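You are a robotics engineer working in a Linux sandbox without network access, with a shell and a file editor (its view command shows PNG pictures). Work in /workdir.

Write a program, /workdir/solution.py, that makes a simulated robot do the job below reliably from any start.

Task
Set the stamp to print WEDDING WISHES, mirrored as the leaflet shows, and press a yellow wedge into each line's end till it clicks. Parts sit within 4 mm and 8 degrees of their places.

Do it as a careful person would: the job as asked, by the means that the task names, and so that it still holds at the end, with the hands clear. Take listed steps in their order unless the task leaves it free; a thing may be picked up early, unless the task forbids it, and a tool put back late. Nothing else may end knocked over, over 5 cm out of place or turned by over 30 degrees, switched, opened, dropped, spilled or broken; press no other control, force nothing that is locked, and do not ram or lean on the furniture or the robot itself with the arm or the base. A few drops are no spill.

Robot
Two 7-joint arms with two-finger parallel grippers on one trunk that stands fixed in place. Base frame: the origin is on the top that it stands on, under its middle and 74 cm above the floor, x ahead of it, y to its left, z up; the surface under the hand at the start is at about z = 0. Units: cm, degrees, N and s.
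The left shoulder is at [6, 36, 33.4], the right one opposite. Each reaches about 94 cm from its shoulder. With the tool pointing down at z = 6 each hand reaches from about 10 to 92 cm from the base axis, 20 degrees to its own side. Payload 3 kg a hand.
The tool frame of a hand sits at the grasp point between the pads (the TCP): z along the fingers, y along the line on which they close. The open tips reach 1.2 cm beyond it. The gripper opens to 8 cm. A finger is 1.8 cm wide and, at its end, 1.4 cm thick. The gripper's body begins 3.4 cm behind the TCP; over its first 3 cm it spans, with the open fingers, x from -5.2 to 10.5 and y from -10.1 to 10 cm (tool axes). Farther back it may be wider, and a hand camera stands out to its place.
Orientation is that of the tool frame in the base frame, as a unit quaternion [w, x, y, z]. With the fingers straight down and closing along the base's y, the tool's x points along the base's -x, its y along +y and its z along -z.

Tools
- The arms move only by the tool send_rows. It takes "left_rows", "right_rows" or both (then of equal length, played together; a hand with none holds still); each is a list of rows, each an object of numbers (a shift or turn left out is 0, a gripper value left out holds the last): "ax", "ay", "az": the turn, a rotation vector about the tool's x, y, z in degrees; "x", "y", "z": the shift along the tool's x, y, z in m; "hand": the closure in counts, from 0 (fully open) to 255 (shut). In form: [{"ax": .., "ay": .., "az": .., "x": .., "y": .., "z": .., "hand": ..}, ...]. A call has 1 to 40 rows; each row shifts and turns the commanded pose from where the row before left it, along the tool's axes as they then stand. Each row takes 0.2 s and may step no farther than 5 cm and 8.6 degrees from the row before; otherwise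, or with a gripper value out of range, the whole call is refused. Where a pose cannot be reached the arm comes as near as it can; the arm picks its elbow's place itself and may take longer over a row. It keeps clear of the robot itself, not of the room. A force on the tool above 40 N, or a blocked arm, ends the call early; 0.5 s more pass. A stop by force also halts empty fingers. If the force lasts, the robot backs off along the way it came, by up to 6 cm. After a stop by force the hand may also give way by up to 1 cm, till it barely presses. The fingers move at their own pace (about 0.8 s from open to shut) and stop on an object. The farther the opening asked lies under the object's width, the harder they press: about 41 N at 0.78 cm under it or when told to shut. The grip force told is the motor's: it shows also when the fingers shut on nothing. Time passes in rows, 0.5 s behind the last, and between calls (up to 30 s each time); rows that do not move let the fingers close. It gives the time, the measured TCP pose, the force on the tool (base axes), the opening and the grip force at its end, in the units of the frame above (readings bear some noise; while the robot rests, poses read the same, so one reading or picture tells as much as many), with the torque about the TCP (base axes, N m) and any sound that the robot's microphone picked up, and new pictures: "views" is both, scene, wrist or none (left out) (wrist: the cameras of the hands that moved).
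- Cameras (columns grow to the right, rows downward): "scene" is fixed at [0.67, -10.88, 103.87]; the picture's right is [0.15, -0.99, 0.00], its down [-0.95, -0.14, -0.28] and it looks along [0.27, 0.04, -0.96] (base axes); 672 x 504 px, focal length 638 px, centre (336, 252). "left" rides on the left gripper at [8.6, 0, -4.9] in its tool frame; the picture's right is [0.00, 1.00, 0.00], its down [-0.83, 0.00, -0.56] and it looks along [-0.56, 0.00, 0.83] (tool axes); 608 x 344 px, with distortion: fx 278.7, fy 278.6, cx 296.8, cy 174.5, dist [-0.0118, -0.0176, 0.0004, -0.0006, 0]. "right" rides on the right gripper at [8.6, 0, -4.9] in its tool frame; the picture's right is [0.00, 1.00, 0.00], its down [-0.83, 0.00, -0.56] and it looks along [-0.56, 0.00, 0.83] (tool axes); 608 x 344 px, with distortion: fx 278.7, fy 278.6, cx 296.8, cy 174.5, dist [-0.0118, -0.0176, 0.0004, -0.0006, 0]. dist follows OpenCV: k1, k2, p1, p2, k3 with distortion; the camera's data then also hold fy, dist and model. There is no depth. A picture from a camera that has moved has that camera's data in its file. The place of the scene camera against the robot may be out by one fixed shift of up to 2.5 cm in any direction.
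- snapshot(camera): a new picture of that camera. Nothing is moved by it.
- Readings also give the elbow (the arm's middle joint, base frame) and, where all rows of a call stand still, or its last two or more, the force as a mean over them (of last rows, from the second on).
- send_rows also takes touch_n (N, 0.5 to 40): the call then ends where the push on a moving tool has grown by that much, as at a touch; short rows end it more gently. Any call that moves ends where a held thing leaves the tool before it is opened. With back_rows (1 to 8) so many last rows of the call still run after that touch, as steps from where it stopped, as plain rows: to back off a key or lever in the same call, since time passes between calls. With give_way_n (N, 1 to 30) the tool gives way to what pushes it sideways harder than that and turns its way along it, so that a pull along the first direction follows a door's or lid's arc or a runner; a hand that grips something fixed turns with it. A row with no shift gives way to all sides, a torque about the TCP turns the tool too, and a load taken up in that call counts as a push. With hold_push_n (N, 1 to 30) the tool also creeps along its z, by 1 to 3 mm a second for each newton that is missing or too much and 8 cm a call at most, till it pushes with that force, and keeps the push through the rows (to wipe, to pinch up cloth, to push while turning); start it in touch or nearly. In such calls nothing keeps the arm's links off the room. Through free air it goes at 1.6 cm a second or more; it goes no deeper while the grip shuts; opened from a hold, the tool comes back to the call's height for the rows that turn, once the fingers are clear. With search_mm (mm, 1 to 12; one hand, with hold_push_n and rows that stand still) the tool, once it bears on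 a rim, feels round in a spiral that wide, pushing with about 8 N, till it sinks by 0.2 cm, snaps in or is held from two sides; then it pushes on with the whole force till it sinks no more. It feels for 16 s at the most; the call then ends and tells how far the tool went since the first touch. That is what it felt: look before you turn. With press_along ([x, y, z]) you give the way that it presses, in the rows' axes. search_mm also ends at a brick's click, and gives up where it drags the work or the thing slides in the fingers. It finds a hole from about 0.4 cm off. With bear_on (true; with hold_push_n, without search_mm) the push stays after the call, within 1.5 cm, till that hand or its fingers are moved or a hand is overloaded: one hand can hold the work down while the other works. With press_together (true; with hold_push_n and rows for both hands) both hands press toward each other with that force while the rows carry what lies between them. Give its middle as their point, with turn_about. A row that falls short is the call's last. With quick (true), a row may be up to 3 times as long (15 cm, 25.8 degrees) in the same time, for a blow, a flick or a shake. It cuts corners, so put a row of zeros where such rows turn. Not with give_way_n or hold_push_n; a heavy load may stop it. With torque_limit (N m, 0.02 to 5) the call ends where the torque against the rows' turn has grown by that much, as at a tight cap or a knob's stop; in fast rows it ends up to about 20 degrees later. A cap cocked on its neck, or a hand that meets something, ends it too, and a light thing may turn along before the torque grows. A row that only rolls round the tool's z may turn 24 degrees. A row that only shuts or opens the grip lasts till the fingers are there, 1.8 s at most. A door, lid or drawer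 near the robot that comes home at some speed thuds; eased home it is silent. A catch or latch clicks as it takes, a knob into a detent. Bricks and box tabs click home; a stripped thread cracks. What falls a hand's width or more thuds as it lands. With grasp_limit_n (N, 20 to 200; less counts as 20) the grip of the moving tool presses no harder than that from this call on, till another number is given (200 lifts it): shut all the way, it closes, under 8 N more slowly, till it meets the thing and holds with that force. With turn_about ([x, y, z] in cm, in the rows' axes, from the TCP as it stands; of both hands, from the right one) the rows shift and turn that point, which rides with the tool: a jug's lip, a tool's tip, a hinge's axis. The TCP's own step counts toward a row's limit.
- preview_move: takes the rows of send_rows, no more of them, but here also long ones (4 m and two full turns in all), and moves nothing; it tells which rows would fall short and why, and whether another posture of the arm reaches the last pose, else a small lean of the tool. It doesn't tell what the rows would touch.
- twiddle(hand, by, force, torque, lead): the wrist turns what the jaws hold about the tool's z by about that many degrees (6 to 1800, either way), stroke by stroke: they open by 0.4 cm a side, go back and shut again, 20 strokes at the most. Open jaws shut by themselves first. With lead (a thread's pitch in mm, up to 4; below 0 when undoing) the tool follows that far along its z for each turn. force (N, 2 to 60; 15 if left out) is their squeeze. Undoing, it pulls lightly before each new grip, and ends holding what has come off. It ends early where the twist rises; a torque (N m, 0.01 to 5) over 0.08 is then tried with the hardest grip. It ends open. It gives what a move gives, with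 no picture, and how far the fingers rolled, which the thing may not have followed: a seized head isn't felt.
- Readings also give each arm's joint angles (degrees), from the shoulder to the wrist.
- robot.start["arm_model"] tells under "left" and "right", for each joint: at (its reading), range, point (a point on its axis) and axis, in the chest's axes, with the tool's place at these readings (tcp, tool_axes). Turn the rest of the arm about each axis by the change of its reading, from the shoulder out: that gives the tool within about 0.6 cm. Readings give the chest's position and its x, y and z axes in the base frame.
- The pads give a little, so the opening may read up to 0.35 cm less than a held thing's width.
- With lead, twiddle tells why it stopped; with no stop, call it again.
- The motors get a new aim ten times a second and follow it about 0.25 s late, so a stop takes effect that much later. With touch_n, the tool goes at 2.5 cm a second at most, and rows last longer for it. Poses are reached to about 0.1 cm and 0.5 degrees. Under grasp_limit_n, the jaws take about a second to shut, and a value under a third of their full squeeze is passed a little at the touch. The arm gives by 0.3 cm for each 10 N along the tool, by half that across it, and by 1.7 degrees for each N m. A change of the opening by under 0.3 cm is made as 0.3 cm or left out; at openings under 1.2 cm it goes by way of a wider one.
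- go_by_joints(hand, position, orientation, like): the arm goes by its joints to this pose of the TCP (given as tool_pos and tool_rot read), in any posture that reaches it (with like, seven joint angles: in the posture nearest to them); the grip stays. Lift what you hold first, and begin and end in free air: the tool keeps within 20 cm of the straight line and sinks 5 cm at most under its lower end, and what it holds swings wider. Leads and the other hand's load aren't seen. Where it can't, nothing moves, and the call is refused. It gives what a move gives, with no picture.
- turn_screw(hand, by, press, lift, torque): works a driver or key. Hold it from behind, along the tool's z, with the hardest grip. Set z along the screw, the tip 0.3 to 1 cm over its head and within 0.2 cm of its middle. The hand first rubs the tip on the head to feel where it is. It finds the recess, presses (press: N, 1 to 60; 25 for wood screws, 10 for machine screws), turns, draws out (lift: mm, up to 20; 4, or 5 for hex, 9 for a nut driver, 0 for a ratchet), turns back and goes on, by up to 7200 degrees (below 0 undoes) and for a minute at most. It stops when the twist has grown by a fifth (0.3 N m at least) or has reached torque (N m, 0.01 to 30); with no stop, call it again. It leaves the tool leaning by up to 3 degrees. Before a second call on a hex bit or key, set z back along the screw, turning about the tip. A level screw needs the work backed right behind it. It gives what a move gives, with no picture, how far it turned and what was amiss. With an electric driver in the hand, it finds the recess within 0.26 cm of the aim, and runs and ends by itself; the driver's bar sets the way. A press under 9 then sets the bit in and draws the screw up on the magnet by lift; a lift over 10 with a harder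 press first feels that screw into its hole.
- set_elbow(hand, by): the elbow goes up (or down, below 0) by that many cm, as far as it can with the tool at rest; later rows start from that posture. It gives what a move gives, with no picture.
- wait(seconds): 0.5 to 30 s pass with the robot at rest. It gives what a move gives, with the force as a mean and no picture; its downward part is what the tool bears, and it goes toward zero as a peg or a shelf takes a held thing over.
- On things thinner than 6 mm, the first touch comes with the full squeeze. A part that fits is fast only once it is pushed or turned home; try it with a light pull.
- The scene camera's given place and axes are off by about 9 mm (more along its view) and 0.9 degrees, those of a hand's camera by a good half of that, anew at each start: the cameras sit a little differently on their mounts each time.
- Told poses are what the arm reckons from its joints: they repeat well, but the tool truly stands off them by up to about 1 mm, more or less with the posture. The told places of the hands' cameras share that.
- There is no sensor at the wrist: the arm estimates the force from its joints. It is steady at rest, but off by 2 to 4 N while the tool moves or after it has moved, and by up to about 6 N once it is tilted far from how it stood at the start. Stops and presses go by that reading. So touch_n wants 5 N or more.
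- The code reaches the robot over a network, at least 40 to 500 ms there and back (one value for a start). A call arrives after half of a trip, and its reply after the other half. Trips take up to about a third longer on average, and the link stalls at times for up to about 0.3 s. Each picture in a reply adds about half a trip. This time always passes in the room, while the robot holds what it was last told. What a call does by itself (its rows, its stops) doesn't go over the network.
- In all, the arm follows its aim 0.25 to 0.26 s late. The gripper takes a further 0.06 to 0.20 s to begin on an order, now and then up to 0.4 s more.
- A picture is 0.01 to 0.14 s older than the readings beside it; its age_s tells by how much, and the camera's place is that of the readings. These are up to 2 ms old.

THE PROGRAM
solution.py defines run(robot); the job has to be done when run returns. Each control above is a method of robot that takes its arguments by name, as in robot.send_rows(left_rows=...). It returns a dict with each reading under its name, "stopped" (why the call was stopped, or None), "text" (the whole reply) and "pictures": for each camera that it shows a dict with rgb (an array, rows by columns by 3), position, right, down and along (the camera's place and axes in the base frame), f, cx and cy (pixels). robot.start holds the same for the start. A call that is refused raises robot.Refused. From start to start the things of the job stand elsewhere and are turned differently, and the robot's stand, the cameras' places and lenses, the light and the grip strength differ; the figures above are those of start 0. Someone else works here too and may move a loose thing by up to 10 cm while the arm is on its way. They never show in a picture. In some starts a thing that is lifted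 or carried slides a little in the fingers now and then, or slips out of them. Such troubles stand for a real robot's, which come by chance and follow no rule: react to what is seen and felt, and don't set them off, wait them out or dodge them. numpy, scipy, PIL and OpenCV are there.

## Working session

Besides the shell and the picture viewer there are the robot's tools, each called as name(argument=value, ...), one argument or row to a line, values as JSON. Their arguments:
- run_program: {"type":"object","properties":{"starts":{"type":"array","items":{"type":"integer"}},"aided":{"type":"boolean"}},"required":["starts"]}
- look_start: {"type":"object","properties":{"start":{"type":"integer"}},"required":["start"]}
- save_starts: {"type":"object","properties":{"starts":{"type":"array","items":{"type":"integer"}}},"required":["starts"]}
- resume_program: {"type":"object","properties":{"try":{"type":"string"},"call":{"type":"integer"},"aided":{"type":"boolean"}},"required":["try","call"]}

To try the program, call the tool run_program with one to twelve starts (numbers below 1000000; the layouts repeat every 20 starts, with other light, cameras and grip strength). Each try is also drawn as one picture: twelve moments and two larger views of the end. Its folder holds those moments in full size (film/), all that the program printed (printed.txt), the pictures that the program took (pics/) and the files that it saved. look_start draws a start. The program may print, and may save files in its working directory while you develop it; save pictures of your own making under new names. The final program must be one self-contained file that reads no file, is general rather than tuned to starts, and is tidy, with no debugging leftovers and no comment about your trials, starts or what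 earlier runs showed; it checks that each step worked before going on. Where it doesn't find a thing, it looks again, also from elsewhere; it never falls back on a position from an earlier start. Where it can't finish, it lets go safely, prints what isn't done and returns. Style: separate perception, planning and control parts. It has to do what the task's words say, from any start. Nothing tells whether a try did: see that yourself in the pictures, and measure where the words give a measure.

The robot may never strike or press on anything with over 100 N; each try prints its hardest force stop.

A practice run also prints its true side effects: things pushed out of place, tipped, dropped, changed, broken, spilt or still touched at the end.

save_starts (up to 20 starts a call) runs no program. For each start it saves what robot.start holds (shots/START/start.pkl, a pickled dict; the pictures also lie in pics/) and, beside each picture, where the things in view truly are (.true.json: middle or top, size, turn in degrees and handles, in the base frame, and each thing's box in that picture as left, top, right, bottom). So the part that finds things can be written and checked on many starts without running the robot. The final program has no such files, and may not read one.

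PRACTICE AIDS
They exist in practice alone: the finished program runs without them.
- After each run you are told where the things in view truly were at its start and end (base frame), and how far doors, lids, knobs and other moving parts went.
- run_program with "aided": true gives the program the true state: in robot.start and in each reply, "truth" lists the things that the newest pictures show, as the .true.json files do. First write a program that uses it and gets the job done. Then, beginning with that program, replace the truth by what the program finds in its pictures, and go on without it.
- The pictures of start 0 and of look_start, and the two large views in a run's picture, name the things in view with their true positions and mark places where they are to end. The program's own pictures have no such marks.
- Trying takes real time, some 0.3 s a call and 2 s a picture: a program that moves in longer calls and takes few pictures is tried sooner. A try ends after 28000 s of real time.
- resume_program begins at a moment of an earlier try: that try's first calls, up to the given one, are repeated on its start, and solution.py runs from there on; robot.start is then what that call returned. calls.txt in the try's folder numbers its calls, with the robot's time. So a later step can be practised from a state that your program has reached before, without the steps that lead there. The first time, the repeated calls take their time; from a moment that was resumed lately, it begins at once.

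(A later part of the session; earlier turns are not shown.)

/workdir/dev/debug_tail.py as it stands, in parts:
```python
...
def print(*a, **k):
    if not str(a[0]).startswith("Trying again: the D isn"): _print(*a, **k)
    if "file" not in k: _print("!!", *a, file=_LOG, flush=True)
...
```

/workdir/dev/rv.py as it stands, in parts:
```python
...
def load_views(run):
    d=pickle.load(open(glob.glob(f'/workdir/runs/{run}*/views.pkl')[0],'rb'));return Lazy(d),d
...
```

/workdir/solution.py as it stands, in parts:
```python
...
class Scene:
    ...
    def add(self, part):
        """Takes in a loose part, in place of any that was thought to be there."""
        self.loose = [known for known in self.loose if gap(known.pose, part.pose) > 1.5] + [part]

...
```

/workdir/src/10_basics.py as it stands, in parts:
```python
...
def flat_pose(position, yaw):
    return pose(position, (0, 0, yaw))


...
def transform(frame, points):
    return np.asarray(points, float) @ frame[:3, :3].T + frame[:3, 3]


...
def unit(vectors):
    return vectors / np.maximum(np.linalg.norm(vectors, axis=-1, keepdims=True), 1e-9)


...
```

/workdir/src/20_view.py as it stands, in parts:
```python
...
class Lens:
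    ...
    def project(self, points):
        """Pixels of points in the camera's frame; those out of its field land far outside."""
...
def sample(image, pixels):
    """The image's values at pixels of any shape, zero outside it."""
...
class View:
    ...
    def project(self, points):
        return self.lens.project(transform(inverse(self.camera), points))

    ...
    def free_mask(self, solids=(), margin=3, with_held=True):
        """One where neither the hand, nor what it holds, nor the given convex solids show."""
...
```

View /workdir/tmp/g.png

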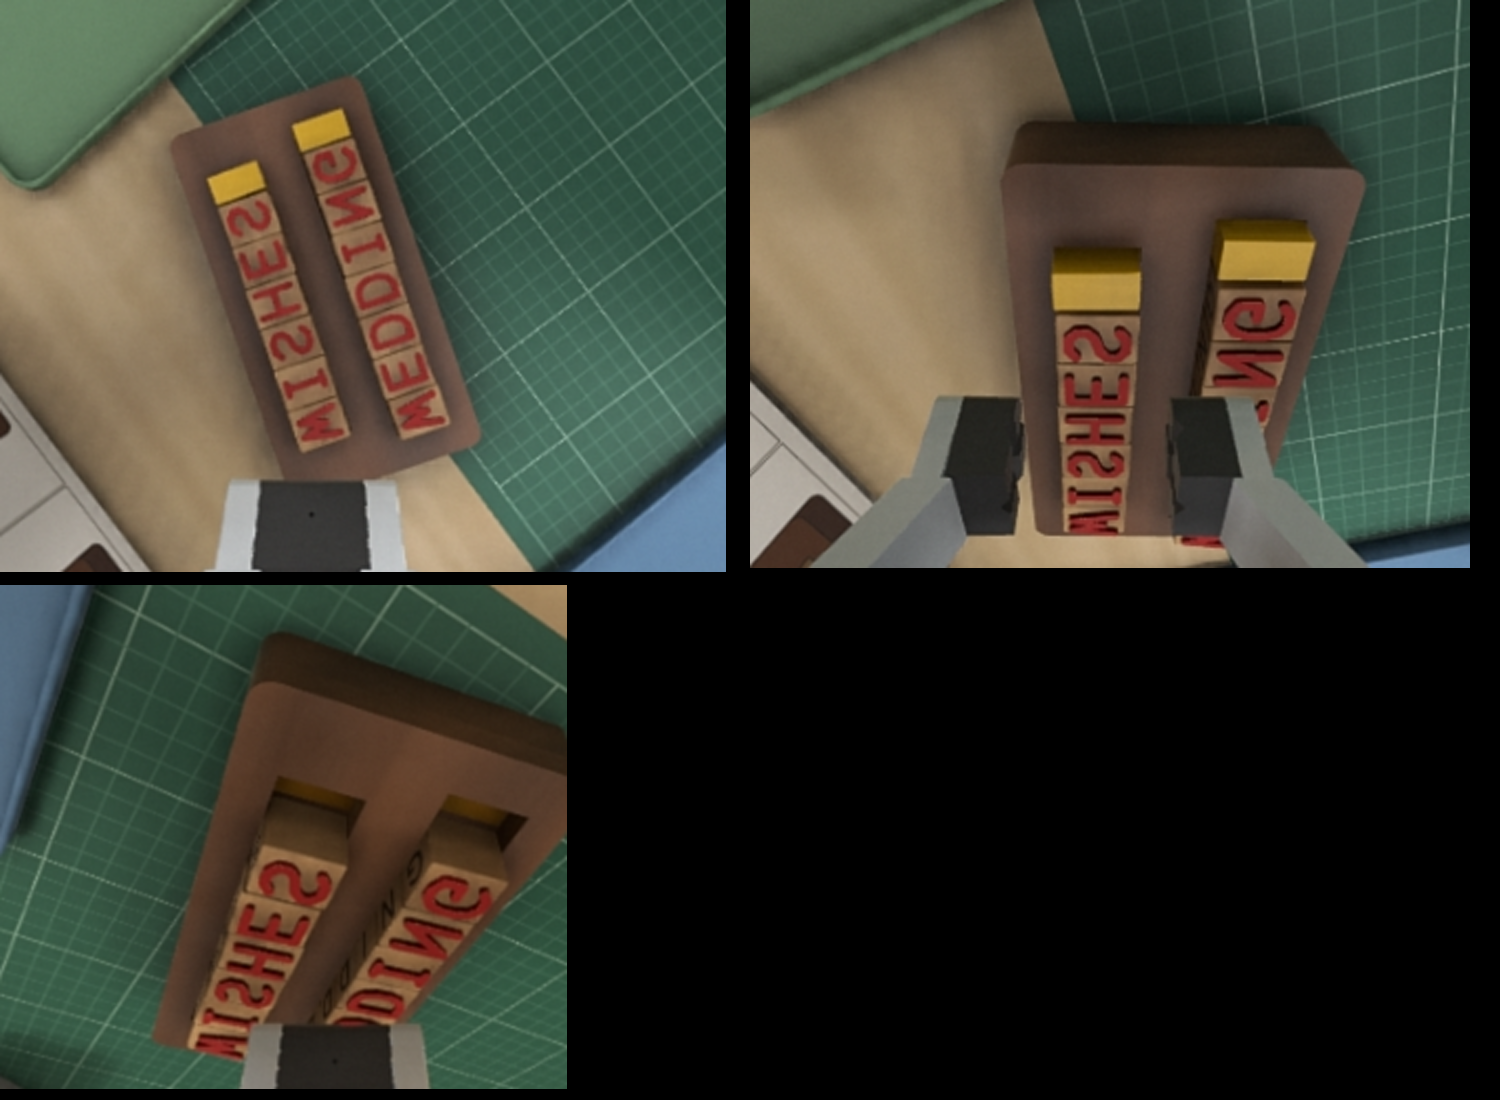

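```bash
cd /workdir/dev; cat > t71.py <<'EOF'
from rv import *
best={}
for run in ('023_start109','023_start110','023_start104','023_start103'):
    V,d=load_views(run)
    for n in range(len(V)):
        r=d['views'][n]
        if not r['truth']: continue
        v=None
        for t in r['truth']:
            nm=t['name']
            if not nm.startswith('letter'): continue
            k=nm.split()[1].upper();mid=np.array(t['middle'])
            if mid[2]>1.6: continue
            v=v or V[n];F=flat_pose(mid,t['turn'] if 'turn' in t else t['turned'])
            if np.linalg.norm(v.eye-mid)>22: continue
            for side in (1,-1):
                c=transform(F,(0,side*1.1,0));facing=unit(v.eye-c)@F[:3,1]*side
                g=np.array([[(-side*x,side*1.1,z) for x in np.linspace(-1.1,1.1,110)] for z in np.linspace(1.2,-1.2,120)])
                px=v.project(transform(F,g));s=facing/np.linalg.norm(v.eye-c)
                if facing>0.3 and s>best.get((k,side),(0,))[0] and sample(v.free_mask(),px).min()>.99:
                    best[k,side]=(s,sample(v.raw.astype(np.float32),px))
rows=[np.hstack([best.get((k,s),(0,np.zeros((120,110,3))))[1] for k in 'WEDGINSH']) for s in (1,-1)]
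im=np.clip(np.vstack(rows)*1.5,0,255).astype(np.uint8)[...,::-1]
cv2.imwrite('/workdir/tmp/g.png',cv2.resize(im,None,fx=1.6,fy=1.6))
EOF
python3 -c "
from rv import *
V,d=load_views('023_start109');print(d['views'][5]['truth'][1])"; timeout 500 python3 t71.py
```

```text
{'name': 'letter w block', 'centre': [27.3, -44.7, 1.5], 'size': [1.8, 2.2, 2.2], 'yaw': -87.0, 'tilt': 0, 'foot_top_z': [0.4, 2.6]}Traceback (most recent call last):
  File "/workdir/dev/t71.py", line 12, in <module>
    k=nm.split()[1].upper();mid=np.array(t['middle'])
                                         ~^^^^^^^^^^
KeyError: 'middle'
```

```bash
cd /workdir/dev; sed -i "s/t\['middle'\]/t['centre']/; s/t\['turn'\] if 'turn' in t else t\['turned'\]/t['yaw']/" t71.py; timeout 500 python3 t71.py
```

```text
(no output)
```

View /workdir/tmp/g.png

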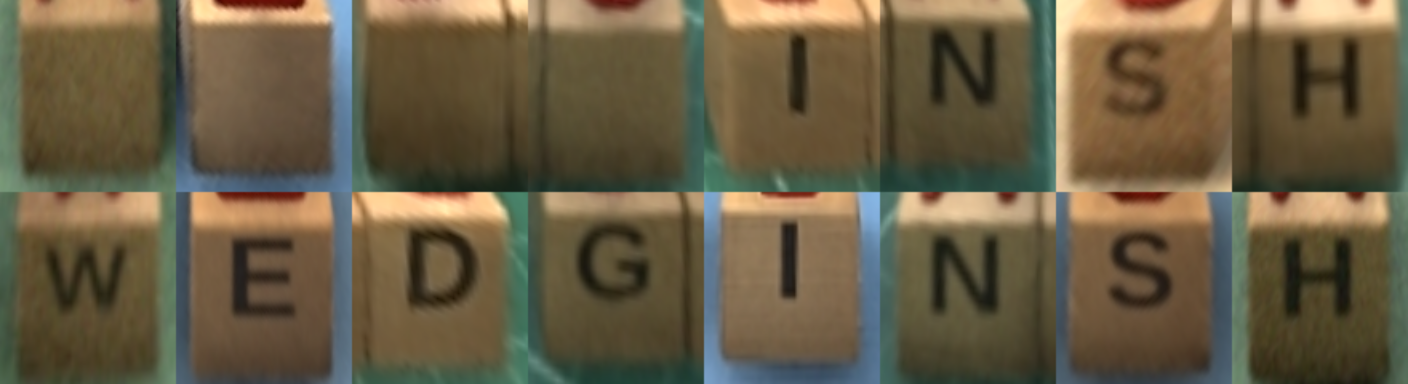

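run_program(
  starts=[510,511,512,513,514,515,516,517,518,519],
)

```text
start 510: the program ran to its end; ended at 816 s after 601 calls; force stops 0; side effects: none; picture: runs/025_start510/film.png
truly, at the start (base frame, cm): type holder middle [37.1, -3.1, 1.4], turned 44.0 degrees; letter w block middle [29.0, -34.5, 1.5], turned -86.0 degrees; letter e block middle [35.4, 40.5, 1.1], turned -126.0 degrees; letter d block middle [36.0, -41.5, 1.5], turned -90.0 degrees; letter d block middle [24.4, 38.8, 1.1], turned 117.0 degrees; letter i block middle [27.3, 18.3, 1.5], turned -69.0 degrees; letter n block middle [36.0, -27.5, 1.5], turned -86.0 degrees; letter g block middle [43.0, 23.5, 1.5], turned -97.0 degrees; letter w block middle [36.6, -49.8, 1.1], turned 28.0 degrees; letter i block middle [25.5, 28.4, 1.5], turned 28.0 degrees; letter s block middle [29.0, -41.5, 1.5], turned -81.0 degrees; letter h block middle [36.0, -34.5, 1.5], turned -93.0 degrees; letter e block middle [34.2, 18.1, 1.5], turned 93.0 degrees; letter s block middle [30.6, 32.6, 1.5], turned 3.0 degrees; locking wedge middle [43.0, 16.5, 1.3], turned -90.0 degrees; locking wedge middle [29.0, -27.5, 1.3], turned -90.0 degrees
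truly, at the end (base frame, cm): type holder middle [37.7, -2.7, 1.4], turned 44.0 degrees; letter w block middle [40.6, 3.0, 2.9], turned 44.0 degrees; letter e block middle [37.7, -5.5, 2.9], turned 44.0 degrees; letter d block middle [38.0, 0.5, 2.9], turned 44.0 degrees; letter d block middle [36.7, -0.7, 2.9], turned 44.0 degrees; letter i block middle [35.4, -2.0, 2.9], turned -136.0 degrees; letter n block middle [34.1, -3.2, 2.9], turned -136.0 degrees; letter g block middle [32.8, -4.5, 2.9], turned 44.0 degrees; letter w block middle [42.9, -0.5, 2.9], turned 44.0 degrees; letter i block middle [41.6, -1.8, 2.9], turned 44.0 degrees; letter s block middle [36.4, -6.8, 2.9], turned -136.0 degrees; letter h block middle [39.0, -4.3, 2.9], turned -136.0 degrees; letter e block middle [39.3, 1.8, 2.9], turned 44.0 degrees; letter s block middle [40.3, -3.0, 2.9], turned 44.0 degrees; locking wedge middle [35.2, -8.0, 2.7], turned -136.0 degrees; locking wedge middle [31.7, -5.6, 2.7], turned -136.0 degrees
The stamp is set and locked.

start 511: the program ran to its end; ended at 993 s after 715 calls; force stops 0; side effects: none; picture: runs/025_start511/film.png
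truly, at the start (base frame, cm): type holder middle [29.9, -8.2, 1.4], turned -4.0 degrees; letter w block middle [29.1, -41.2, 1.5], turned -84.0 degrees; letter e block middle [35.0, 15.2, 1.5], turned -94.0 degrees; letter d block middle [36.4, -47.9, 1.5], turned -88.0 degrees; letter d block middle [32.5, 11.0, 1.5], turned -65.0 degrees; letter i block middle [39.3, 25.2, 1.5], turned -24.0 degrees; letter n block middle [35.9, -33.9, 1.5], turned -84.0 degrees; letter g block middle [43.0, 18.5, 1.5], turned -97.0 degrees; letter w block middle [42.6, -44.7, 1.5], turned 99.0 degrees; letter i block middle [24.8, 17.6, 1.5], turned 144.0 degrees; letter s block middle [29.4, -48.2, 1.5], turned -79.0 degrees; letter h block middle [36.1, -40.9, 1.5], turned -91.0 degrees; letter e block middle [30.7, 22.1, 1.5], turned 178.0 degrees; letter s block middle [25.4, 12.1, 1.5], turned -104.0 degrees; locking wedge middle [43.0, 11.5, 1.3], turned -90.0 degrees; locking wedge middle [28.9, -34.2, 1.3], turned -88.0 degrees
truly, at the end (base frame, cm): type holder middle [30.8, -8.1, 1.4], turned -4.0 degrees; letter w block middle [35.8, -10.5, 2.9], turned -4.0 degrees; letter e block middle [35.1, -6.3, 2.9], turned -3.0 degrees; letter d block middle [31.5, -6.1, 2.9], turned -3.0 degrees; letter d block middle [33.3, -6.2, 2.9], turned -3.0 degrees; letter i block middle [34.0, -10.4, 2.9], turned -3.0 degrees; letter n block middle [27.9, -5.8, 2.9], turned -3.0 degrees; letter g block middle [26.1, -5.7, 2.9], turned -3.0 degrees; letter w block middle [36.9, -6.4, 2.9], turned -3.0 degrees; letter i block middle [29.7, -5.9, 2.9], turned 177.0 degrees; letter s block middle [26.8, -9.9, 2.9], turned -4.0 degrees; letter h block middle [30.4, -10.1, 2.9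], turned 177.0 degrees; letter e block middle [28.6, -10.0, 2.9], turned -3.0 degrees; letter s block middle [32.2, -10.2, 2.9], turned 177.0 degrees; locking wedge middle [24.5, -5.6, 2.7], turned 177.0 degrees; locking wedge middle [25.2, -9.8, 2.7], turned -3.0 degrees
The stamp is set and locked.

start 512: the program ran to its end; ended at 1177 s after 723 calls; force stops 0; side effects: none; picture: runs/025_start512/film.png
truly, at the start (base frame, cm): type holder middle [27.1, -9.3, 1.4], turned 95.0 degrees; letter w block middle [27.9, -35.4, 1.5], turned -91.0 degrees; letter e block middle [28.0, 32.6, 1.5], turned -44.0 degrees; letter d block middle [34.3, -42.9, 1.5], turned -95.0 degrees; letter d block middle [38.5, 42.4, 1.1], turned 75.0 degrees; letter i block middle [39.2, 19.4, 1.5], turned 168.0 degrees; letter n block middle [35.5, -29.0, 1.5], turned -91.0 degrees; letter g block middle [43.0, 23.5, 1.5], turned -97.0 degrees; letter w block middle [41.1, -43.9, 1.5], turned 168.0 degrees; letter i block middle [21.8, 33.6, 1.1], turned -166.0 degrees; letter s block middle [27.3, -42.3, 1.5], turned -86.0 degrees; letter h block middle [34.9, -35.9, 1.5], turned -98.0 degrees; letter e block middle [37.7, 26.9, 1.5], turned -95.0 degrees; letter s block middle [33.0, 20.6, 1.5], turned -92.0 degrees; locking wedge middle [43.0, 16.5, 1.3], turned -90.0 degrees; locking wedge middle [28.5, -28.4, 1.3], turned -95.0 degrees
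truly, at the end (base frame, cm): type holder middle [27.0, -9.0, 1.4], turned 95.0 degrees; letter w block middle [28.6, -3.6, 2.9], turned 95.0 degrees; letter e block middle [29.2, -10.8, 2.9], turned 95.0 degrees; letter d block middle [24.7, -6.6, 2.9], turned 95.0 degrees; letter d block middle [24.9, -8.4, 2.9], turned 95.0 degrees; letter i block middle [28.7, -5.4, 2.9], turned 95.0 degrees; letter n block middle [25.2, -12.0, 2.9], turned -85.0 degrees; letter g block middle [25.4, -13.9, 2.9], turned 95.0 degrees; letter w block middle [24.4, -3.0, 2.9], turned 95.0 degrees; letter i block middle [25.0, -10.2, 2.9], turned 95.0 degrees; letter s block middle [28.8, -7.2, 2.9], turned -85.0 degrees; letter h block middle [29.1, -9.0, 2.9], turned -85.0 degrees; letter e block middle [24.5, -4.8, 2.9], turned 95.0 degrees; letter s block middle [29.4, -12.6, 2.9], turned -85.0 degrees; locking wedge middle [29.5, -14.2, 2.7], turned -85.0 degrees; locking wedge middle [25.5, -15.5, 2.7], turned -85.0 degrees
The stamp is set and locked.

start 513: the program ran to its end; ended at 1100 s after 782 calls; force stops 0; side effects: none; picture: runs/025_start513/film.png
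truly, at the start (base frame, cm): type holder middle [32.5, -13.5, 1.4], turned -61.0 degrees; letter w block middle [23.1, -38.4, 1.5], turned -89.0 degrees; letter e block middle [19.0, 31.7, 1.5], turned -51.0 degrees; letter d block middle [29.7, -45.8, 1.5], turned -93.0 degrees; letter d block middle [26.7, 22.6, 1.5], turned -163.0 degrees; letter i block middle [24.8, 42.6, 1.1], turned 104.0 degrees; letter n block middle [30.5, -31.8, 1.5], turned -89.0 degrees; letter g block middle [36.6, 22.1, 1.5], turned -97.0 degrees; letter w block middle [38.8, -41.8, 1.5], turned -64.0 degrees; letter i block middle [20.0, 27.2, 1.5], turned 109.0 degrees; letter s block middle [22.7, -45.4, 1.5], turned -84.0 degrees; letter h block middle [30.1, -38.8, 1.5], turned -96.0 degrees; letter e block middle [33.9, 42.7, 1.1], turned 112.0 degrees; letter s block middle [24.8, 28.9, 1.5], turned -139.0 degrees; locking wedge middle [36.6, 15.1, 1.3], turned -90.0 degrees; locking wedge middle [23.6, -31.4, 1.3], turned -93.0 degrees
truly, at the end (base frame, cm): type holder middle [32.8, -14.0, 1.4], turned -60.0 degrees; letter w block middle [33.5, -19.5, 2.9], turned -60.0 degrees; letter e block middle [30.0, -13.2, 2.9], turned -60.0 degrees; letter d block middle [34.9, -13.5, 2.9], turned -60.0 degrees; letter d block middle [35.8, -15.1, 2.9], turned -60.0 degrees; letter i block middle [34.0, -11.9, 2.9], turned 120.0 degrees; letter n block middle [33.1, -10.4, 2.9], turned -60.0 degrees; letter g block middle [32.2, -8.8, 2.9], turned -60.0 degrees; letter w block middle [37.6, -18.2, 2.9], turned -60.0 degrees; letter i block middle [32.7, -17.9, 2.9], turned 120.0 degrees; letter s block middle [29.1, -11.7, 2.9], turned -59.0 degrees; letter h block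 middle [30.9, -14.8, 2.9], turned -60.0 degrees; letter e block middle [36.7, -16.7, 2.9], turned -60.0 degrees; letter s block middle [31.8, -16.4, 2.9], turned 120.0 degrees; locking wedge middle [31.4, -7.4, 2.7], turned -59.0 degrees; locking wedge middle [28.3, -10.2, 2.7], turned -60.0 degrees
Trying again: the W isn't where it was
The stamp is set and locked.

start 514: the program ran to its end; ended at 1053 s after 626 calls; force stops 0; side effects: none; picture: runs/025_start514/film.png
truly, at the start (base frame, cm): type holder middle [28.4, 4.1, 1.4], turned -28.0 degrees; letter w block middle [28.2, -25.7, 1.5], turned -80.0 degrees; letter e block middle [38.5, 41.3, 1.5], turned 97.0 degrees; letter d block middle [35.9, -31.9, 1.5], turned -84.0 degrees; letter d block middle [36.0, 33.5, 1.5], turned -81.0 degrees; letter i block middle [36.2, 26.9, 1.5], turned -54.0 degrees; letter n block middle [34.4, -18.0, 1.5], turned -80.0 degrees; letter g block middle [43.0, 33.5, 1.5], turned -97.0 degrees; letter w block middle [39.3, -18.6, 1.5], turned 102.0 degrees; letter i block middle [31.2, 29.3, 1.5], turned -147.0 degrees; letter s block middle [29.0, -32.7, 1.5], turned -75.0 degrees; letter h block middle [35.2, -25.0, 1.5], turned -87.0 degrees; letter e block middle [25.1, 29.2, 1.5], turned -127.0 degrees; letter s block middle [21.7, 34.6, 1.1], turned 93.0 degrees; locking wedge middle [43.0, 26.5, 1.3], turned -90.0 degrees; locking wedge middle [27.5, -18.8, 1.3], turned -84.0 degrees
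truly, at the end (base frame, cm): type holder middle [29.0, 3.9, 1.4], turned -29.0 degrees; letter w block middle [35.3, 2.8, 2.9], turned -29.0 degrees; letter e block middle [33.7, 3.7, 2.9], turned -29.0 degrees; letter d block middle [30.5, 5.4, 2.9], turned -29.0 degrees; letter d block middle [32.1, 4.6, 2.9], turned -29.0 degrees; letter i block middle [28.9, 6.3, 2.9], turned -29.0 degrees; letter n block middle [27.4, 7.2, 2.9], turned -29.0 degrees; letter g block middle [25.8, 8.1, 2.9], turned -29.0 degrees; letter w block middle [32.5, -0.4, 2.9], turned -29.0 degrees; letter i block middle [30.9, 0.5, 2.9], turned 151.0 degrees; letter s block middle [29.4, 1.4, 2.9], turned -29.0 degrees; letter h block middle [27.8, 2.3, 2.9], turned -29.0 degrees; letter e block middle [26.2, 3.2, 2.9], turned -29.0 degrees; letter s block middle [24.6, 4.0, 2.9], turned 152.0 degrees; locking wedge middle [24.4, 8.8, 2.7], turned -29.0 degrees; locking wedge middle [23.2, 4.8, 2.7], turned -29.0 degrees
The stamp is set and locked.

start 515: the program ran to its end; ended at 988 s after 699 calls; force stops 0; side effects: none; picture: runs/025_start515/film.png
truly, at the start (base frame, cm): type holder middle [34.0, -6.4, 1.4], turned 48.0 degrees; letter w block middle [28.4, -35.4, 1.5], turned -89.0 degrees; letter e block middle [27.0, 39.5, 1.1], turned 113.0 degrees; letter d block middle [35.0, -42.7, 1.5], turned -93.0 degrees; letter d block middle [25.1, 31.5, 1.5], turned 79.0 degrees; letter i block middle [26.6, 24.3, 1.5], turned 39.0 degrees; letter n block middle [35.7, -28.7, 1.5], turned -89.0 degrees; letter g block middle [43.0, 23.5, 1.5], turned -97.0 degrees; letter w block middle [51.3, -34.4, 1.1], turned -53.0 degrees; letter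 i block middle [21.0, 16.7, 1.1], turned -147.0 degrees; letter s block middle [28.0, -42.4, 1.5], turned -84.0 degrees; letter h block middle [35.4, -35.7, 1.5], turned -96.0 degrees; letter e block middle [32.2, 38.4, 1.1], turned 23.0 degrees; letter s block middle [39.1, 32.1, 1.5], turned -115.0 degrees; locking wedge middle [43.0, 16.5, 1.3], turned -90.0 degrees; locking wedge middle [28.7, -28.4, 1.3], turned -93.0 degrees
truly, at the end (base frame, cm): type holder middle [34.4, -6.2, 1.4], turned 49.0 degrees; letter w block middle [36.8, -0.3, 2.9], turned 49.0 degrees; letter e block middle [35.6, -1.7, 2.9], turned 49.0 degrees; letter d block middle [33.2, -4.4, 2.9], turned 49.0 degrees; letter d block middle [34.4, -3.0, 2.9], turned 49.0 degrees; letter i block middle [38.1, -5.0, 2.9], turned 48.0 degrees; letter n block middle [30.9, -7.1, 2.9], turned -131.0 degrees; letter g block middle [29.6, -8.5, 2.9], turned 49.0 degrees; letter w block middle [39.3, -3.7, 2.9], turned 48.0 degrees; letter i block middle [32.0, -5.7, 2.9], turned -131.0 degrees; letter s block middle [33.3, -10.5, 2.9], turned -131.0 degrees; letter h block middle [35.8, -7.8, 2.9], turned -132.0 degrees; letter e block middle [34.5, -9.1, 2.9], turned 49.0 degrees; letter s block middle [36.9, -6.4, 2.9], turned -132.0 degrees; locking wedge middle [32.3, -11.7, 2.7], turned -131.0 degrees; locking wedge middle [28.6, -9.6, 2.7], turned -131.0 degrees
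Trying again: the E has shifted in the fingers
Trying again: the E has shifted in the fingers
Trying again: the I has shifted in the fingers
The stamp is set and locked.

start 516: the program ran to its end; ended at 1159 s after 707 calls; force stops 0; side effects: none; picture: runs/025_start516/film.png
truly, at the start (base frame, cm): type holder middle [32.1, -8.3, 1.4], turned -160.0 degrees; letter w block middle [28.2, -38.5, 1.5], turned -81.0 degrees; letter e block middle [26.9, 18.5, 1.5], turned 54.0 degrees; letter d block middle [35.8, -44.9, 1.5], turned -85.0 degrees; letter d block middle [36.0, 23.5, 1.5], turned -81.0 degrees; letter i block middle [32.5, 41.7, 1.1], turned -125.0 degrees; letter n block middle [34.6, -30.9, 1.5], turned -81.0 degrees; letter g block middle [43.0, 23.5, 1.5], turned -97.0 degrees; letter w block middle [39.8, -33.7, 1.5], turned -17.0 degrees; letter i block middle [24.8, 30.1, 1.5], turned -73.0 degrees; letter s block middle [28.9, -45.5, 1.5], turned -76.0 degrees; letter h block middle [35.2, -37.9, 1.5], turned -88.0 degrees; letter e block middle [37.9, 17.1, 1.5], turned -132.0 degrees; letter s block middle [21.6, 34.3, 1.1], turned -144.0 degrees; locking wedge middle [43.0, 16.5, 1.3], turned -90.0 degrees; locking wedge middle [27.6, -31.6, 1.3], turned -85.0 degrees
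truly, at the end (base frame, cm): type holder middle [31.9, -8.5, 1.4], turned -160.0 degrees; letter w block middle [26.3, -8.3, 2.9], turned -160.0 degrees; letter e block middle [28.5, -11.8, 2.9], turned -160.0 degrees; letter d block middle [30.2, -11.2, 2.9], turned -160.0 degrees; letter d block middle [31.9, -10.7, 2.9], turned -160.0 degrees; letter i block middle [33.6, -10.1, 2.9], turned -160.0 degrees; letter n block middle [35.3, -9.5, 2.9], turned -160.0 degrees; letter g block middle [37.0, -8.9, 2.9], turned -160.0 degrees; letter w block middle [26.8, -12.4, 2.9], turned -160.0 degrees; letter i block middle [28.0, -7.6, 2.9], turned 20.0 degrees; letter s block middle [34.8, -5.3, 2.9], turned 19.0 degrees; letter h block middle [31.4, -6.5, 2.9], turned -160.0 degrees; letter e block middle [33.1, -5.9, 2.9], turned -161.0 degrees; letter s block middle [29.7, -7.1, 2.9], turned -160.0 degrees; locking wedge middle [36.3, -4.7, 2.7], turned -161.0 degrees; locking wedge middle [38.6, -8.3, 2.7], turned -161.0 degrees
Trying again: the E isn't where it was
The stamp is set and locked.

start 517: the program ran to its end; ended at 1219 s after 821 calls; force stops 0; side effects: none; picture: runs/025_start517/film.png
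truly, at the start (base frame, cm): type holder middle [28.5, -12.1, 1.4], turned -173.0 degrees; letter w block middle [28.6, -39.4, 1.5], turned -85.0 degrees; letter e block middle [20.6, 27.5, 1.1], turned 113.0 degrees; letter d block middle [35.7, -46.2, 1.5], turned -89.0 degrees; letter d block middle [38.9, 15.6, 1.5], turned 116.0 degrees; letter i block middle [26.0, 33.6, 1.5], turned -127.0 degrees; letter n block middle [35.4, -32.2, 1.5], turned -85.0 degrees; letter g block middle [43.0, 23.5, 1.5], turned -97.0 degrees; letter w block middle [39.5, -45.2, 1.5], turned 145.0 degrees; letter i block middle [32.7, 17.0, 1.5], turned 0.0 degrees; letter s block middle [28.7, -46.4, 1.5], turned -80.0 degrees; letter h block middle [35.6, -39.2, 1.5], turned -92.0 degrees; letter e block middle [30.4, 42.5, 1.1], turned 139.0 degrees; letter s block middle [23.4, 42.4, 1.1], turned -63.0 degrees; locking wedge middle [43.0, 16.5, 1.3], turned -90.0 degrees; locking wedge middle [28.4, -32.4, 1.3], turned -89.0 degrees
truly, at the end (base frame, cm): type holder middle [27.9, -12.3, 1.4], turned -173.0 degrees; letter w block middle [22.5, -10.9, 2.9], turned -172.0 degrees; letter e block middle [23.9, -14.9, 2.9], turned -173.0 degrees; letter d block middle [25.7, -14.6, 2.9], turned -173.0 degrees; letter d block middle [27.5, -14.4, 2.9], turned -173.0 degrees; letter i block middle [29.3, -14.2, 2.9], turned -173.0 degrees; letter n block middle [31.1, -14.0, 2.9], turned -173.0 degrees; letter g block middle [32.9, -13.8, 2.9], turned -173.0 degrees; letter w block middle [22.1, -15.1, 2.9], turned -173.0 degrees; letter i block middle [24.3, -10.7, 2.9], turned 7.0 degrees; letter s block middle [26.1, -10.5, 2.9], turned 7.0 degrees; letter h block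 middle [27.9, -10.2, 2.9], turned 7.0 degrees; letter e block middle [29.7, -10.0, 2.9], turned -173.0 degrees; letter s block middle [31.5, -9.8, 2.9], turned 7.0 degrees; locking wedge middle [33.1, -9.6, 2.7], turned 7.0 degrees; locking wedge middle [34.5, -13.6, 2.7], turned -173.0 degrees
The stamp is set and locked.

start 518: the program ran to its end; ended at 933 s after 613 calls; force stops 0; side effects: none; picture: runs/025_start518/film.png
truly, at the start (base frame, cm): type holder middle [37.9, -8.4, 1.4], turned 44.0 degrees; letter w block middle [28.6, -36.1, 1.5], turned -92.0 degrees; letter e block middle [31.4, 40.1, 1.1], turned -127.0 degrees; letter d block middle [34.8, -43.7, 1.5], turned -96.0 degrees; letter d block middle [37.4, 41.0, 1.1], turned -115.0 degrees; letter i block middle [30.2, 16.0, 1.5], turned -54.0 degrees; letter n block middle [36.2, -29.8, 1.5], turned -92.0 degrees; letter g block middle [42.5, 22.9, 1.5], turned -97.0 degrees; letter w block middle [40.6, -44.6, 1.5], turned -5.0 degrees; letter i block middle [35.8, 25.4, 1.5], turned 107.0 degrees; letter s block middle [27.9, -43.0, 1.5], turned -87.0 degrees; letter h block middle [35.5, -36.8, 1.5], turned -99.0 degrees; letter e block middle [24.5, 32.1, 1.5], turned -108.0 degrees; letter s block middle [27.3, 20.4, 1.5], turned -128.0 degrees; locking wedge middle [42.5, 15.9, 1.3], turned -90.0 degrees; locking wedge middle [29.2, -29.1, 1.3], turned -96.0 degrees
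truly, at the end (base frame, cm): type holder middle [38.5, -8.0, 1.4], turned 45.0 degrees; letter w block middle [41.4, -2.3, 2.9], turned 45.0 degrees; letter e block middle [40.1, -3.6, 2.9], turned 45.0 degrees; letter d block middle [37.5, -6.1, 2.9], turned 45.0 degrees; letter d block middle [38.8, -4.8, 2.9], turned 45.0 degrees; letter i block middle [36.2, -7.4, 2.9], turned -135.0 degrees; letter n block middle [34.9, -8.6, 2.9], turned -135.0 degrees; letter g block middle [33.6, -9.9, 2.9], turned 45.0 degrees; letter w block middle [43.7, -5.8, 2.9], turned 44.0 degrees; letter i block middle [42.4, -7.1, 2.9], turned 45.0 degrees; letter s block middle [37.2, -12.2, 2.9], turned -135.0 degrees; letter h block middle [39.8, -9.6, 2.9], turned -135.0 degrees; letter e block middle [38.4, -10.9, 2.9], turned 45.0 degrees; letter s block middle [41.1, -8.4, 2.9], turned -136.0 degrees; locking wedge middle [36.1, -13.3, 2.7], turned -135.0 degrees; locking wedge middle [32.5, -11.0, 2.7], turned -135.0 degrees
The stamp is set and locked.

start 519: the program ran to its end; ended at 997 s after 667 calls; force stops 0; side effects: none; picture: runs/025_start519/film.png
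truly, at the start (base frame, cm): type holder middle [29.0, 3.6, 1.4], turned -164.0 degrees; letter w block middle [28.1, -24.6, 1.5], turned -92.0 degrees; letter e block middle [25.2, 31.3, 1.5], turned 156.0 degrees; letter d block middle [34.2, -32.3, 1.5], turned -96.0 degrees; letter d block middle [34.9, 28.7, 1.5], turned 101.0 degrees; letter i block middle [26.2, 37.2, 1.5], turned 35.0 degrees; letter n block middle [35.8, -18.4, 1.5], turned -92.0 degrees; letter g block middle [43.0, 33.5, 1.5], turned -97.0 degrees; letter w block middle [41.3, -35.3, 1.5], turned 91.0 degrees; letter i block middle [24.4, 41.4, 1.5], turned -91.0 degrees; letter s block middle [27.3, -31.5, 1.5], turned -87.0 degrees; letter h block middle [35.0, -25.3, 1.5], turned -99.0 degrees; letter e block middle [24.6, 27.1, 1.5], turned -79.0 degrees; letter s block middle [27.6, 53.0, 1.1], turned 164.0 degrees; locking wedge middle [43.0, 26.5, 1.3], turned -90.0 degrees; locking wedge middle [28.9, -17.6, 1.3], turned -96.0 degrees
truly, at the end (base frame, cm): type holder middle [28.8, 3.4, 1.4], turned -165.0 degrees; letter w block middle [23.4, -0.2, 2.9], turned -165.0 degrees; letter e block middle [30.2, 5.9, 2.9], turned -165.0 degrees; letter d block middle [28.6, 1.3, 2.9], turned -165.0 degrees; letter d block middle [26.9, 0.8, 2.9], turned -165.0 degrees; letter i block middle [30.4, 1.8, 2.9], turned 15.0 degrees; letter n block middle [32.1, 2.2, 2.9], turned -165.0 degrees; letter g block middle [33.9, 2.6, 2.9], turned -165.0 degrees; letter w block middle [23.2, 4.1, 2.9], turned -165.0 degrees; letter i block middle [24.9, 4.6, 2.9], turned 15.0 degrees; letter s block middle [32.0, 6.4, 2.9], turned -165.0 degrees; letter h block middle [28.5, 5.4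, 2.9], turned -165.0 degrees; letter e block middle [25.1, 0.3, 2.9], turned -165.0 degrees; letter s block middle [26.7, 5.0, 2.9], turned -165.0 degrees; locking wedge middle [33.5, 6.8, 2.7], turned -165.0 degrees; locking wedge middle [35.5, 3.1, 2.7], turned -166.0 degrees
The stamp is set and locked.
```

```bash
cd /workdir; cp solution.py tmp/solution_final_v25.py; cp -r src tmp/src_v25; cat > dev/chk2.py <<'EOF'
import sys,numpy as np
LINES=(("WEDDING",2.055,14.05),("WISHES",-2.055,12.23));K="WEDDINGWISHES##"
for line in sys.stdin:
    v=line.split();A=np.array(v[1:],float).reshape(16,3);h,P=A[0],A[1:];c,s=np.cos(np.radians(h[2])),np.sin(np.radians(h[2]));R=np.array([[c,s],[-s,c]])
    worst=[0,0];used=set()
    for w,y,L in LINES:
        for k,ch in enumerate(w+'#'):
            x=L/2-(k+.5)*1.8 if ch!='#' else -len(w)*.9
            d,i=min((np.linalg.norm(R@(p-h)[:2]-[x,y]),i) for i,p in enumerate(P) if K[i]==ch);used.add(i)
            per=180 if ch in 'HINS#' else 360
            worst=np.maximum(worst,[d,abs((P[i][2]-h[2]+per/2)%per-per/2)])
    print(v[0],len(used),worst.round(2))
EOF
python3 dev/chk2.py <<'EOF'
501 37.6 -6.4 109 37.9 -0.8 109 34.2 -3.0 109 35.5 -6.4 109 34.8 -4.7 109 36.0 -8.1 109 36.6 -9.8 -72 37.1 -11.6 109 33.7 -1.2 109 38.5 -2.5 109 40.8 -9.4 -71 39.6 -5.9 -71 40.2 -7.6 109 39.1 -4.2 -71 41.3 -10.9 -71 37.7 -13.1 -71
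502 29.5 2.5 -95 31.0 -3.8 -95 27.6 4.7 -94 31.3 -0.2 -94 31.5 1.6 -94 31.6 3.4 86 31.8 5.2 -94 31.9 7.0 -95 27.0 -2.5 -94 27.1 -0.7 -94 27.7 6.5 -94 27.5 2.9 -94 31.1 -2.0 -94 27.3 1.1 85 32.0 8.7 -94 27.9 8.1 -93
504 29.6 -6.7 34 35.1 -5.5 34 32.0 -2.6 34 29.0 -4.6 34 30.5 -3.6 34 33.6 -6.5 -146 26.0 -6.7 -146 24.5 -7.7 34 33.5 -1.6 34 27.5 -5.6 -146 27.6 -10.5 -146 30.6 -8.6 -146 29.1 -9.6 34 32.1 -7.5 -146 26.2 -11.5 -146 23.2 -8.6 -145
505 38.9 2.1 37 42.5 7.3 37 38.5 -0.7 37 39.6 5.2 37 38.1 4.1 37 36.7 3.0 -143 35.3 1.9 -143 33.8 0.8 36 44.2 3.6 37 42.8 2.5 -143 41.4 1.4 -143 39.9 0.4 -143 41.0 6.3 37 37.0 -1.9 37 35.7 -2.9 -143 32.5 -0.2 -143
507 39.1 -0.1 32 43.1 4.8 32 38.5 -2.9 32 38.5 1.9 32 40.0 2.9 32 43.1 -0.1 -148 35.4 0.1 -148 33.9 -0.9 32 44.6 0.9 32 36.9 1.0 -148 37.0 -3.8 -148 40.0 -1.9 -148 41.5 3.9 32 41.6 -1.0 32 35.5 -4.8 -148 32.6 -1.8 -148
508 35.4 -12.4 -36 41.6 -14.3 -36 32.6 -12.9 -36 37.2 -11.2 -36 38.7 -12.2 -36 35.8 -10.1 -36 34.3 -9.1 -36 32.8 -8.0 -36 38.4 -17.2 -36 37.0 -16.1 -36 31.0 -11.8 -36 34.1 -14.0 -36 40.1 -13.3 -36 35.6 -15.0 144 31.5 -7.0 -36 29.8 -10.9 -36
509 26.9 -9.3 -168 21.4 -8.3 -168 28.5 -6.9 -169 26.7 -11.5 -168 24.9 -11.8 -168 23.2 -8.0 11 30.2 -10.7 -169 32.0 -10.3 -169 21.4 -12.5 -168 28.4 -11.1 -168 24.9 -7.6 -169 26.7 -7.2 -169 23.1 -12.2 -168 30.3 -6.5 11 33.6 -10.0 -169 31.9 -6.2 -170
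510 37.7 -2.7 44 40.6 3.0 44 37.7 -5.5 44 38.0 0.5 44 36.7 -0.7 44 35.4 -2.0 -136 34.1 -3.2 -136 32.8 -4.5 44 42.9 -0.5 44 41.6 -1.8 44 36.4 -6.8 -136 39.0 -4.3 -136 39.3 1.8 44 40.3 -3.0 44 35.2 -8.0 -136 31.7 -5.6 -136
511 30.8 -8.1 -4 35.8 -10.5 -4 35.1 -6.3 -3 31.5 -6.1 -3 33.3 -6.2 -3 34.0 -10.4 -3 27.9 -5.8 -3 26.1 -5.7 -3 36.9 -6.4 -3 29.7 -5.9 177 26.8 -9.9 -4 30.4 -10.1 177 28.6 -10.0 -3 32.2 -10.2 177 24.5 -5.6 177 25.2 -9.8 -3
512 27.0 -9.0 95 28.6 -3.6 95 29.2 -10.8 95 24.7 -6.6 95 24.9 -8.4 95 28.7 -5.4 95 25.2 -12.0 -85 25.4 -13.9 95 24.4 -3.0 95 25.0 -10.2 95 28.8 -7.2 -85 29.1 -9.0 -85 24.5 -4.8 95 29.4 -12.6 -85 29.5 -14.2 -85 25.5 -15.5 -85
513 32.8 -14.0 -60 33.5 -19.5 -60 30.0 -13.2 -60 34.9 -13.5 -60 35.8 -15.1 -60 34.0 -11.9 120 33.1 -10.4 -60 32.2 -8.8 -60 37.6 -18.2 -60 32.7 -17.9 120 29.1 -11.7 -59 30.9 -14.8 -60 36.7 -16.7 -60 31.8 -16.4 120 31.4 -7.4 -59 28.3 -10.2 -60
514 29.0 3.9 -29 35.3 2.8 -29 33.7 3.7 -29 30.5 5.4 -29 32.1 4.6 -29 28.9 6.3 -29 27.4 7.2 -29 25.8 8.1 -29 32.5 -0.4 -29 30.9 0.5 151 29.4 1.4 -29 27.8 2.3 -29 26.2 3.2 -29 24.6 4.0 152 24.4 8.8 -29 23.2 4.8 -29
515 34.4 -6.2 49 36.8 -0.3 49 35.6 -1.7 49 33.2 -4.4 49 34.4 -3.0 49 38.1 -5.0 48 30.9 -7.1 -131 29.6 -8.5 49 39.3 -3.7 48 32.0 -5.7 -131 33.3 -10.5 -131 35.8 -7.8 -132 34.5 -9.1 49 36.9 -6.4 -132 32.3 -11.7 -131 28.6 -9.6 -131
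516 31.9 -8.5 -160 26.3 -8.3 -160 28.5 -11.8 -160 30.2 -11.2 -160 31.9 -10.7 -160 33.6 -10.1 -160 35.3 -9.5 -160 37.0 -8.9 -160 26.8 -12.4 -160 28.0 -7.6 20 34.8 -5.3 19 31.4 -6.5 -160 33.1 -5.9 -161 29.7 -7.1 -160 36.3 -4.7 -161 38.6 -8.3 -161
517 27.9 -12.3 -173 22.5 -10.9 -172 23.9 -14.9 -173 25.7 -14.6 -173 27.5 -14.4 -173 29.3 -14.2 -173 31.1 -14.0 -173 32.9 -13.8 -173 22.1 -15.1 -173 24.3 -10.7 7 26.1 -10.5 7 27.9 -10.2 7 29.7 -10.0 -173 31.5 -9.8 7 33.1 -9.6 7 34.5 -13.6 -173
518 38.5 -8.0 45 41.4 -2.3 45 40.1 -3.6 45 37.5 -6.1 45 38.8 -4.8 45 36.2 -7.4 -135 34.9 -8.6 -135 33.6 -9.9 45 43.7 -5.8 44 42.4 -7.1 45 37.2 -12.2 -135 39.8 -9.6 -135 38.4 -10.9 45 41.1 -8.4 -136 36.1 -13.3 -135 32.5 -11.0 -135
519 28.8 3.4 -165 23.4 -0.2 -165 30.2 5.9 -165 28.6 1.3 -165 26.9 0.8 -165 30.4 1.8 15 32.1 2.2 -165 33.9 2.6 -165 23.2 4.1 -165 24.9 4.6 15 32.0 6.4 -165 28.5 5.4 -165 25.1 0.3 -165 26.7 5.0 -165 33.5 6.8 -165 35.5 3.1 -166
EOF
python3 - <<'EOF'
import cv2,glob,numpy as np
ims=[]
for s in range(500,520):
    f=sorted(glob.glob(f'/workdir/runs/02[45]_start{s}/pics/*.png'),key=lambda p:int(p.split('/')[-1].split('_')[0]))[-1]
    a=cv2.resize(cv2.imread(f)[50:290,170:430],None,fx=1.2,fy=1.2);cv2.putText(a,str(s),(4,18),0,.6,(255,255,255),2);ims.append(a)
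cv2.imwrite('/workdir/tmp/g.png',np.vstack([np.hstack(ims[i:i+5]) for i in range(0,20,5)]))
EOF
cmp solution.py runs/025_start519/solution.py && cmp solution.py runs/024_start500/solution.py && echo same; head -5 runs/025_start515/calls.txt | cut -c1-200; grep -ci -e thud runs/02[45]_*/calls.txt | grep -v ":0"
```

```text
501 15 [0.14 1.  ]
502 15 [0.14 2.  ]
504 15 [0.12 1.  ]
505 15 [0.2 1. ]
507 15 [0.21 0.  ]
508 15 [0.14 0.  ]
509 15 [0.15 2.  ]
510 15 [0.11 0.  ]
511 15 [0.19 1.  ]
512 15 [0.11 0.  ]
513 15 [0.15 1.  ]
514 15 [0.18 1.  ]
515 15 [0.22 1.  ]
516 15 [0.14 1.  ]
517 15 [0.11 1.  ]
518 15 [0.16 1.  ]
519 15 [0.12 1.  ]
same
1 1.0 s send_rows
2 2.0 s send_rows
3 3.0 s send_rows
4 3.8 s send_rows
5 5.5 s send_rows
```

View /workdir/tmp/g.png

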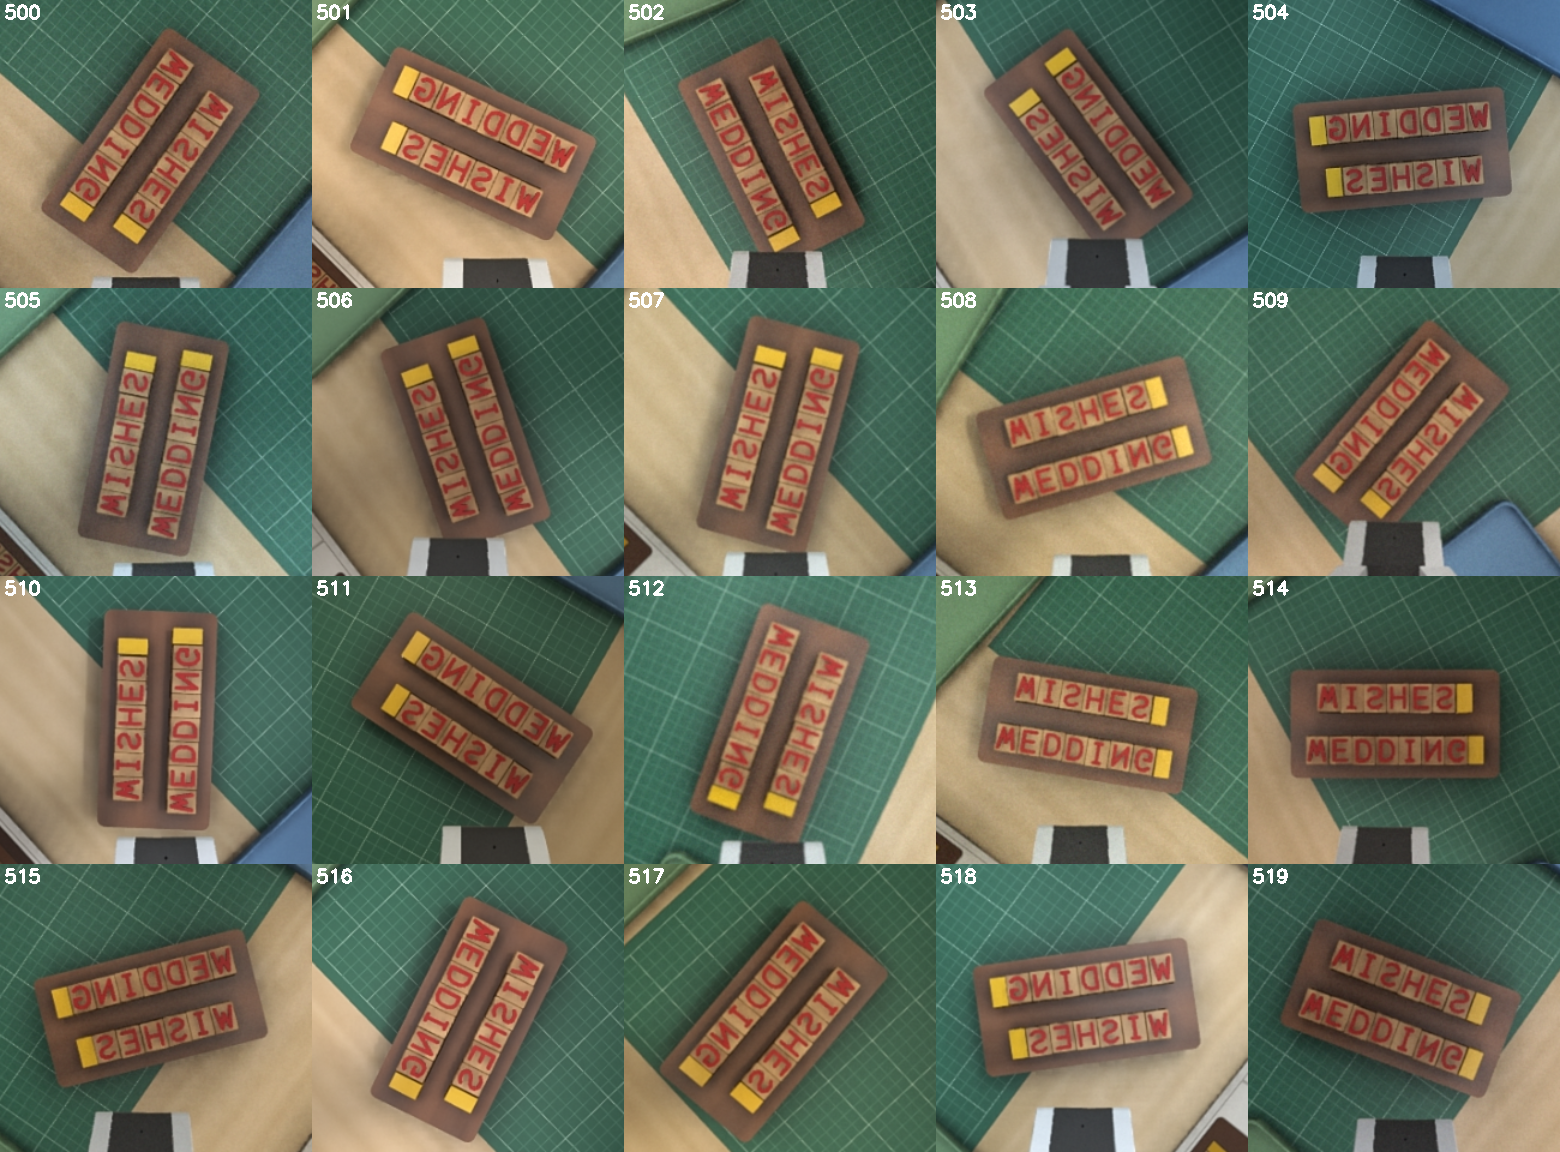

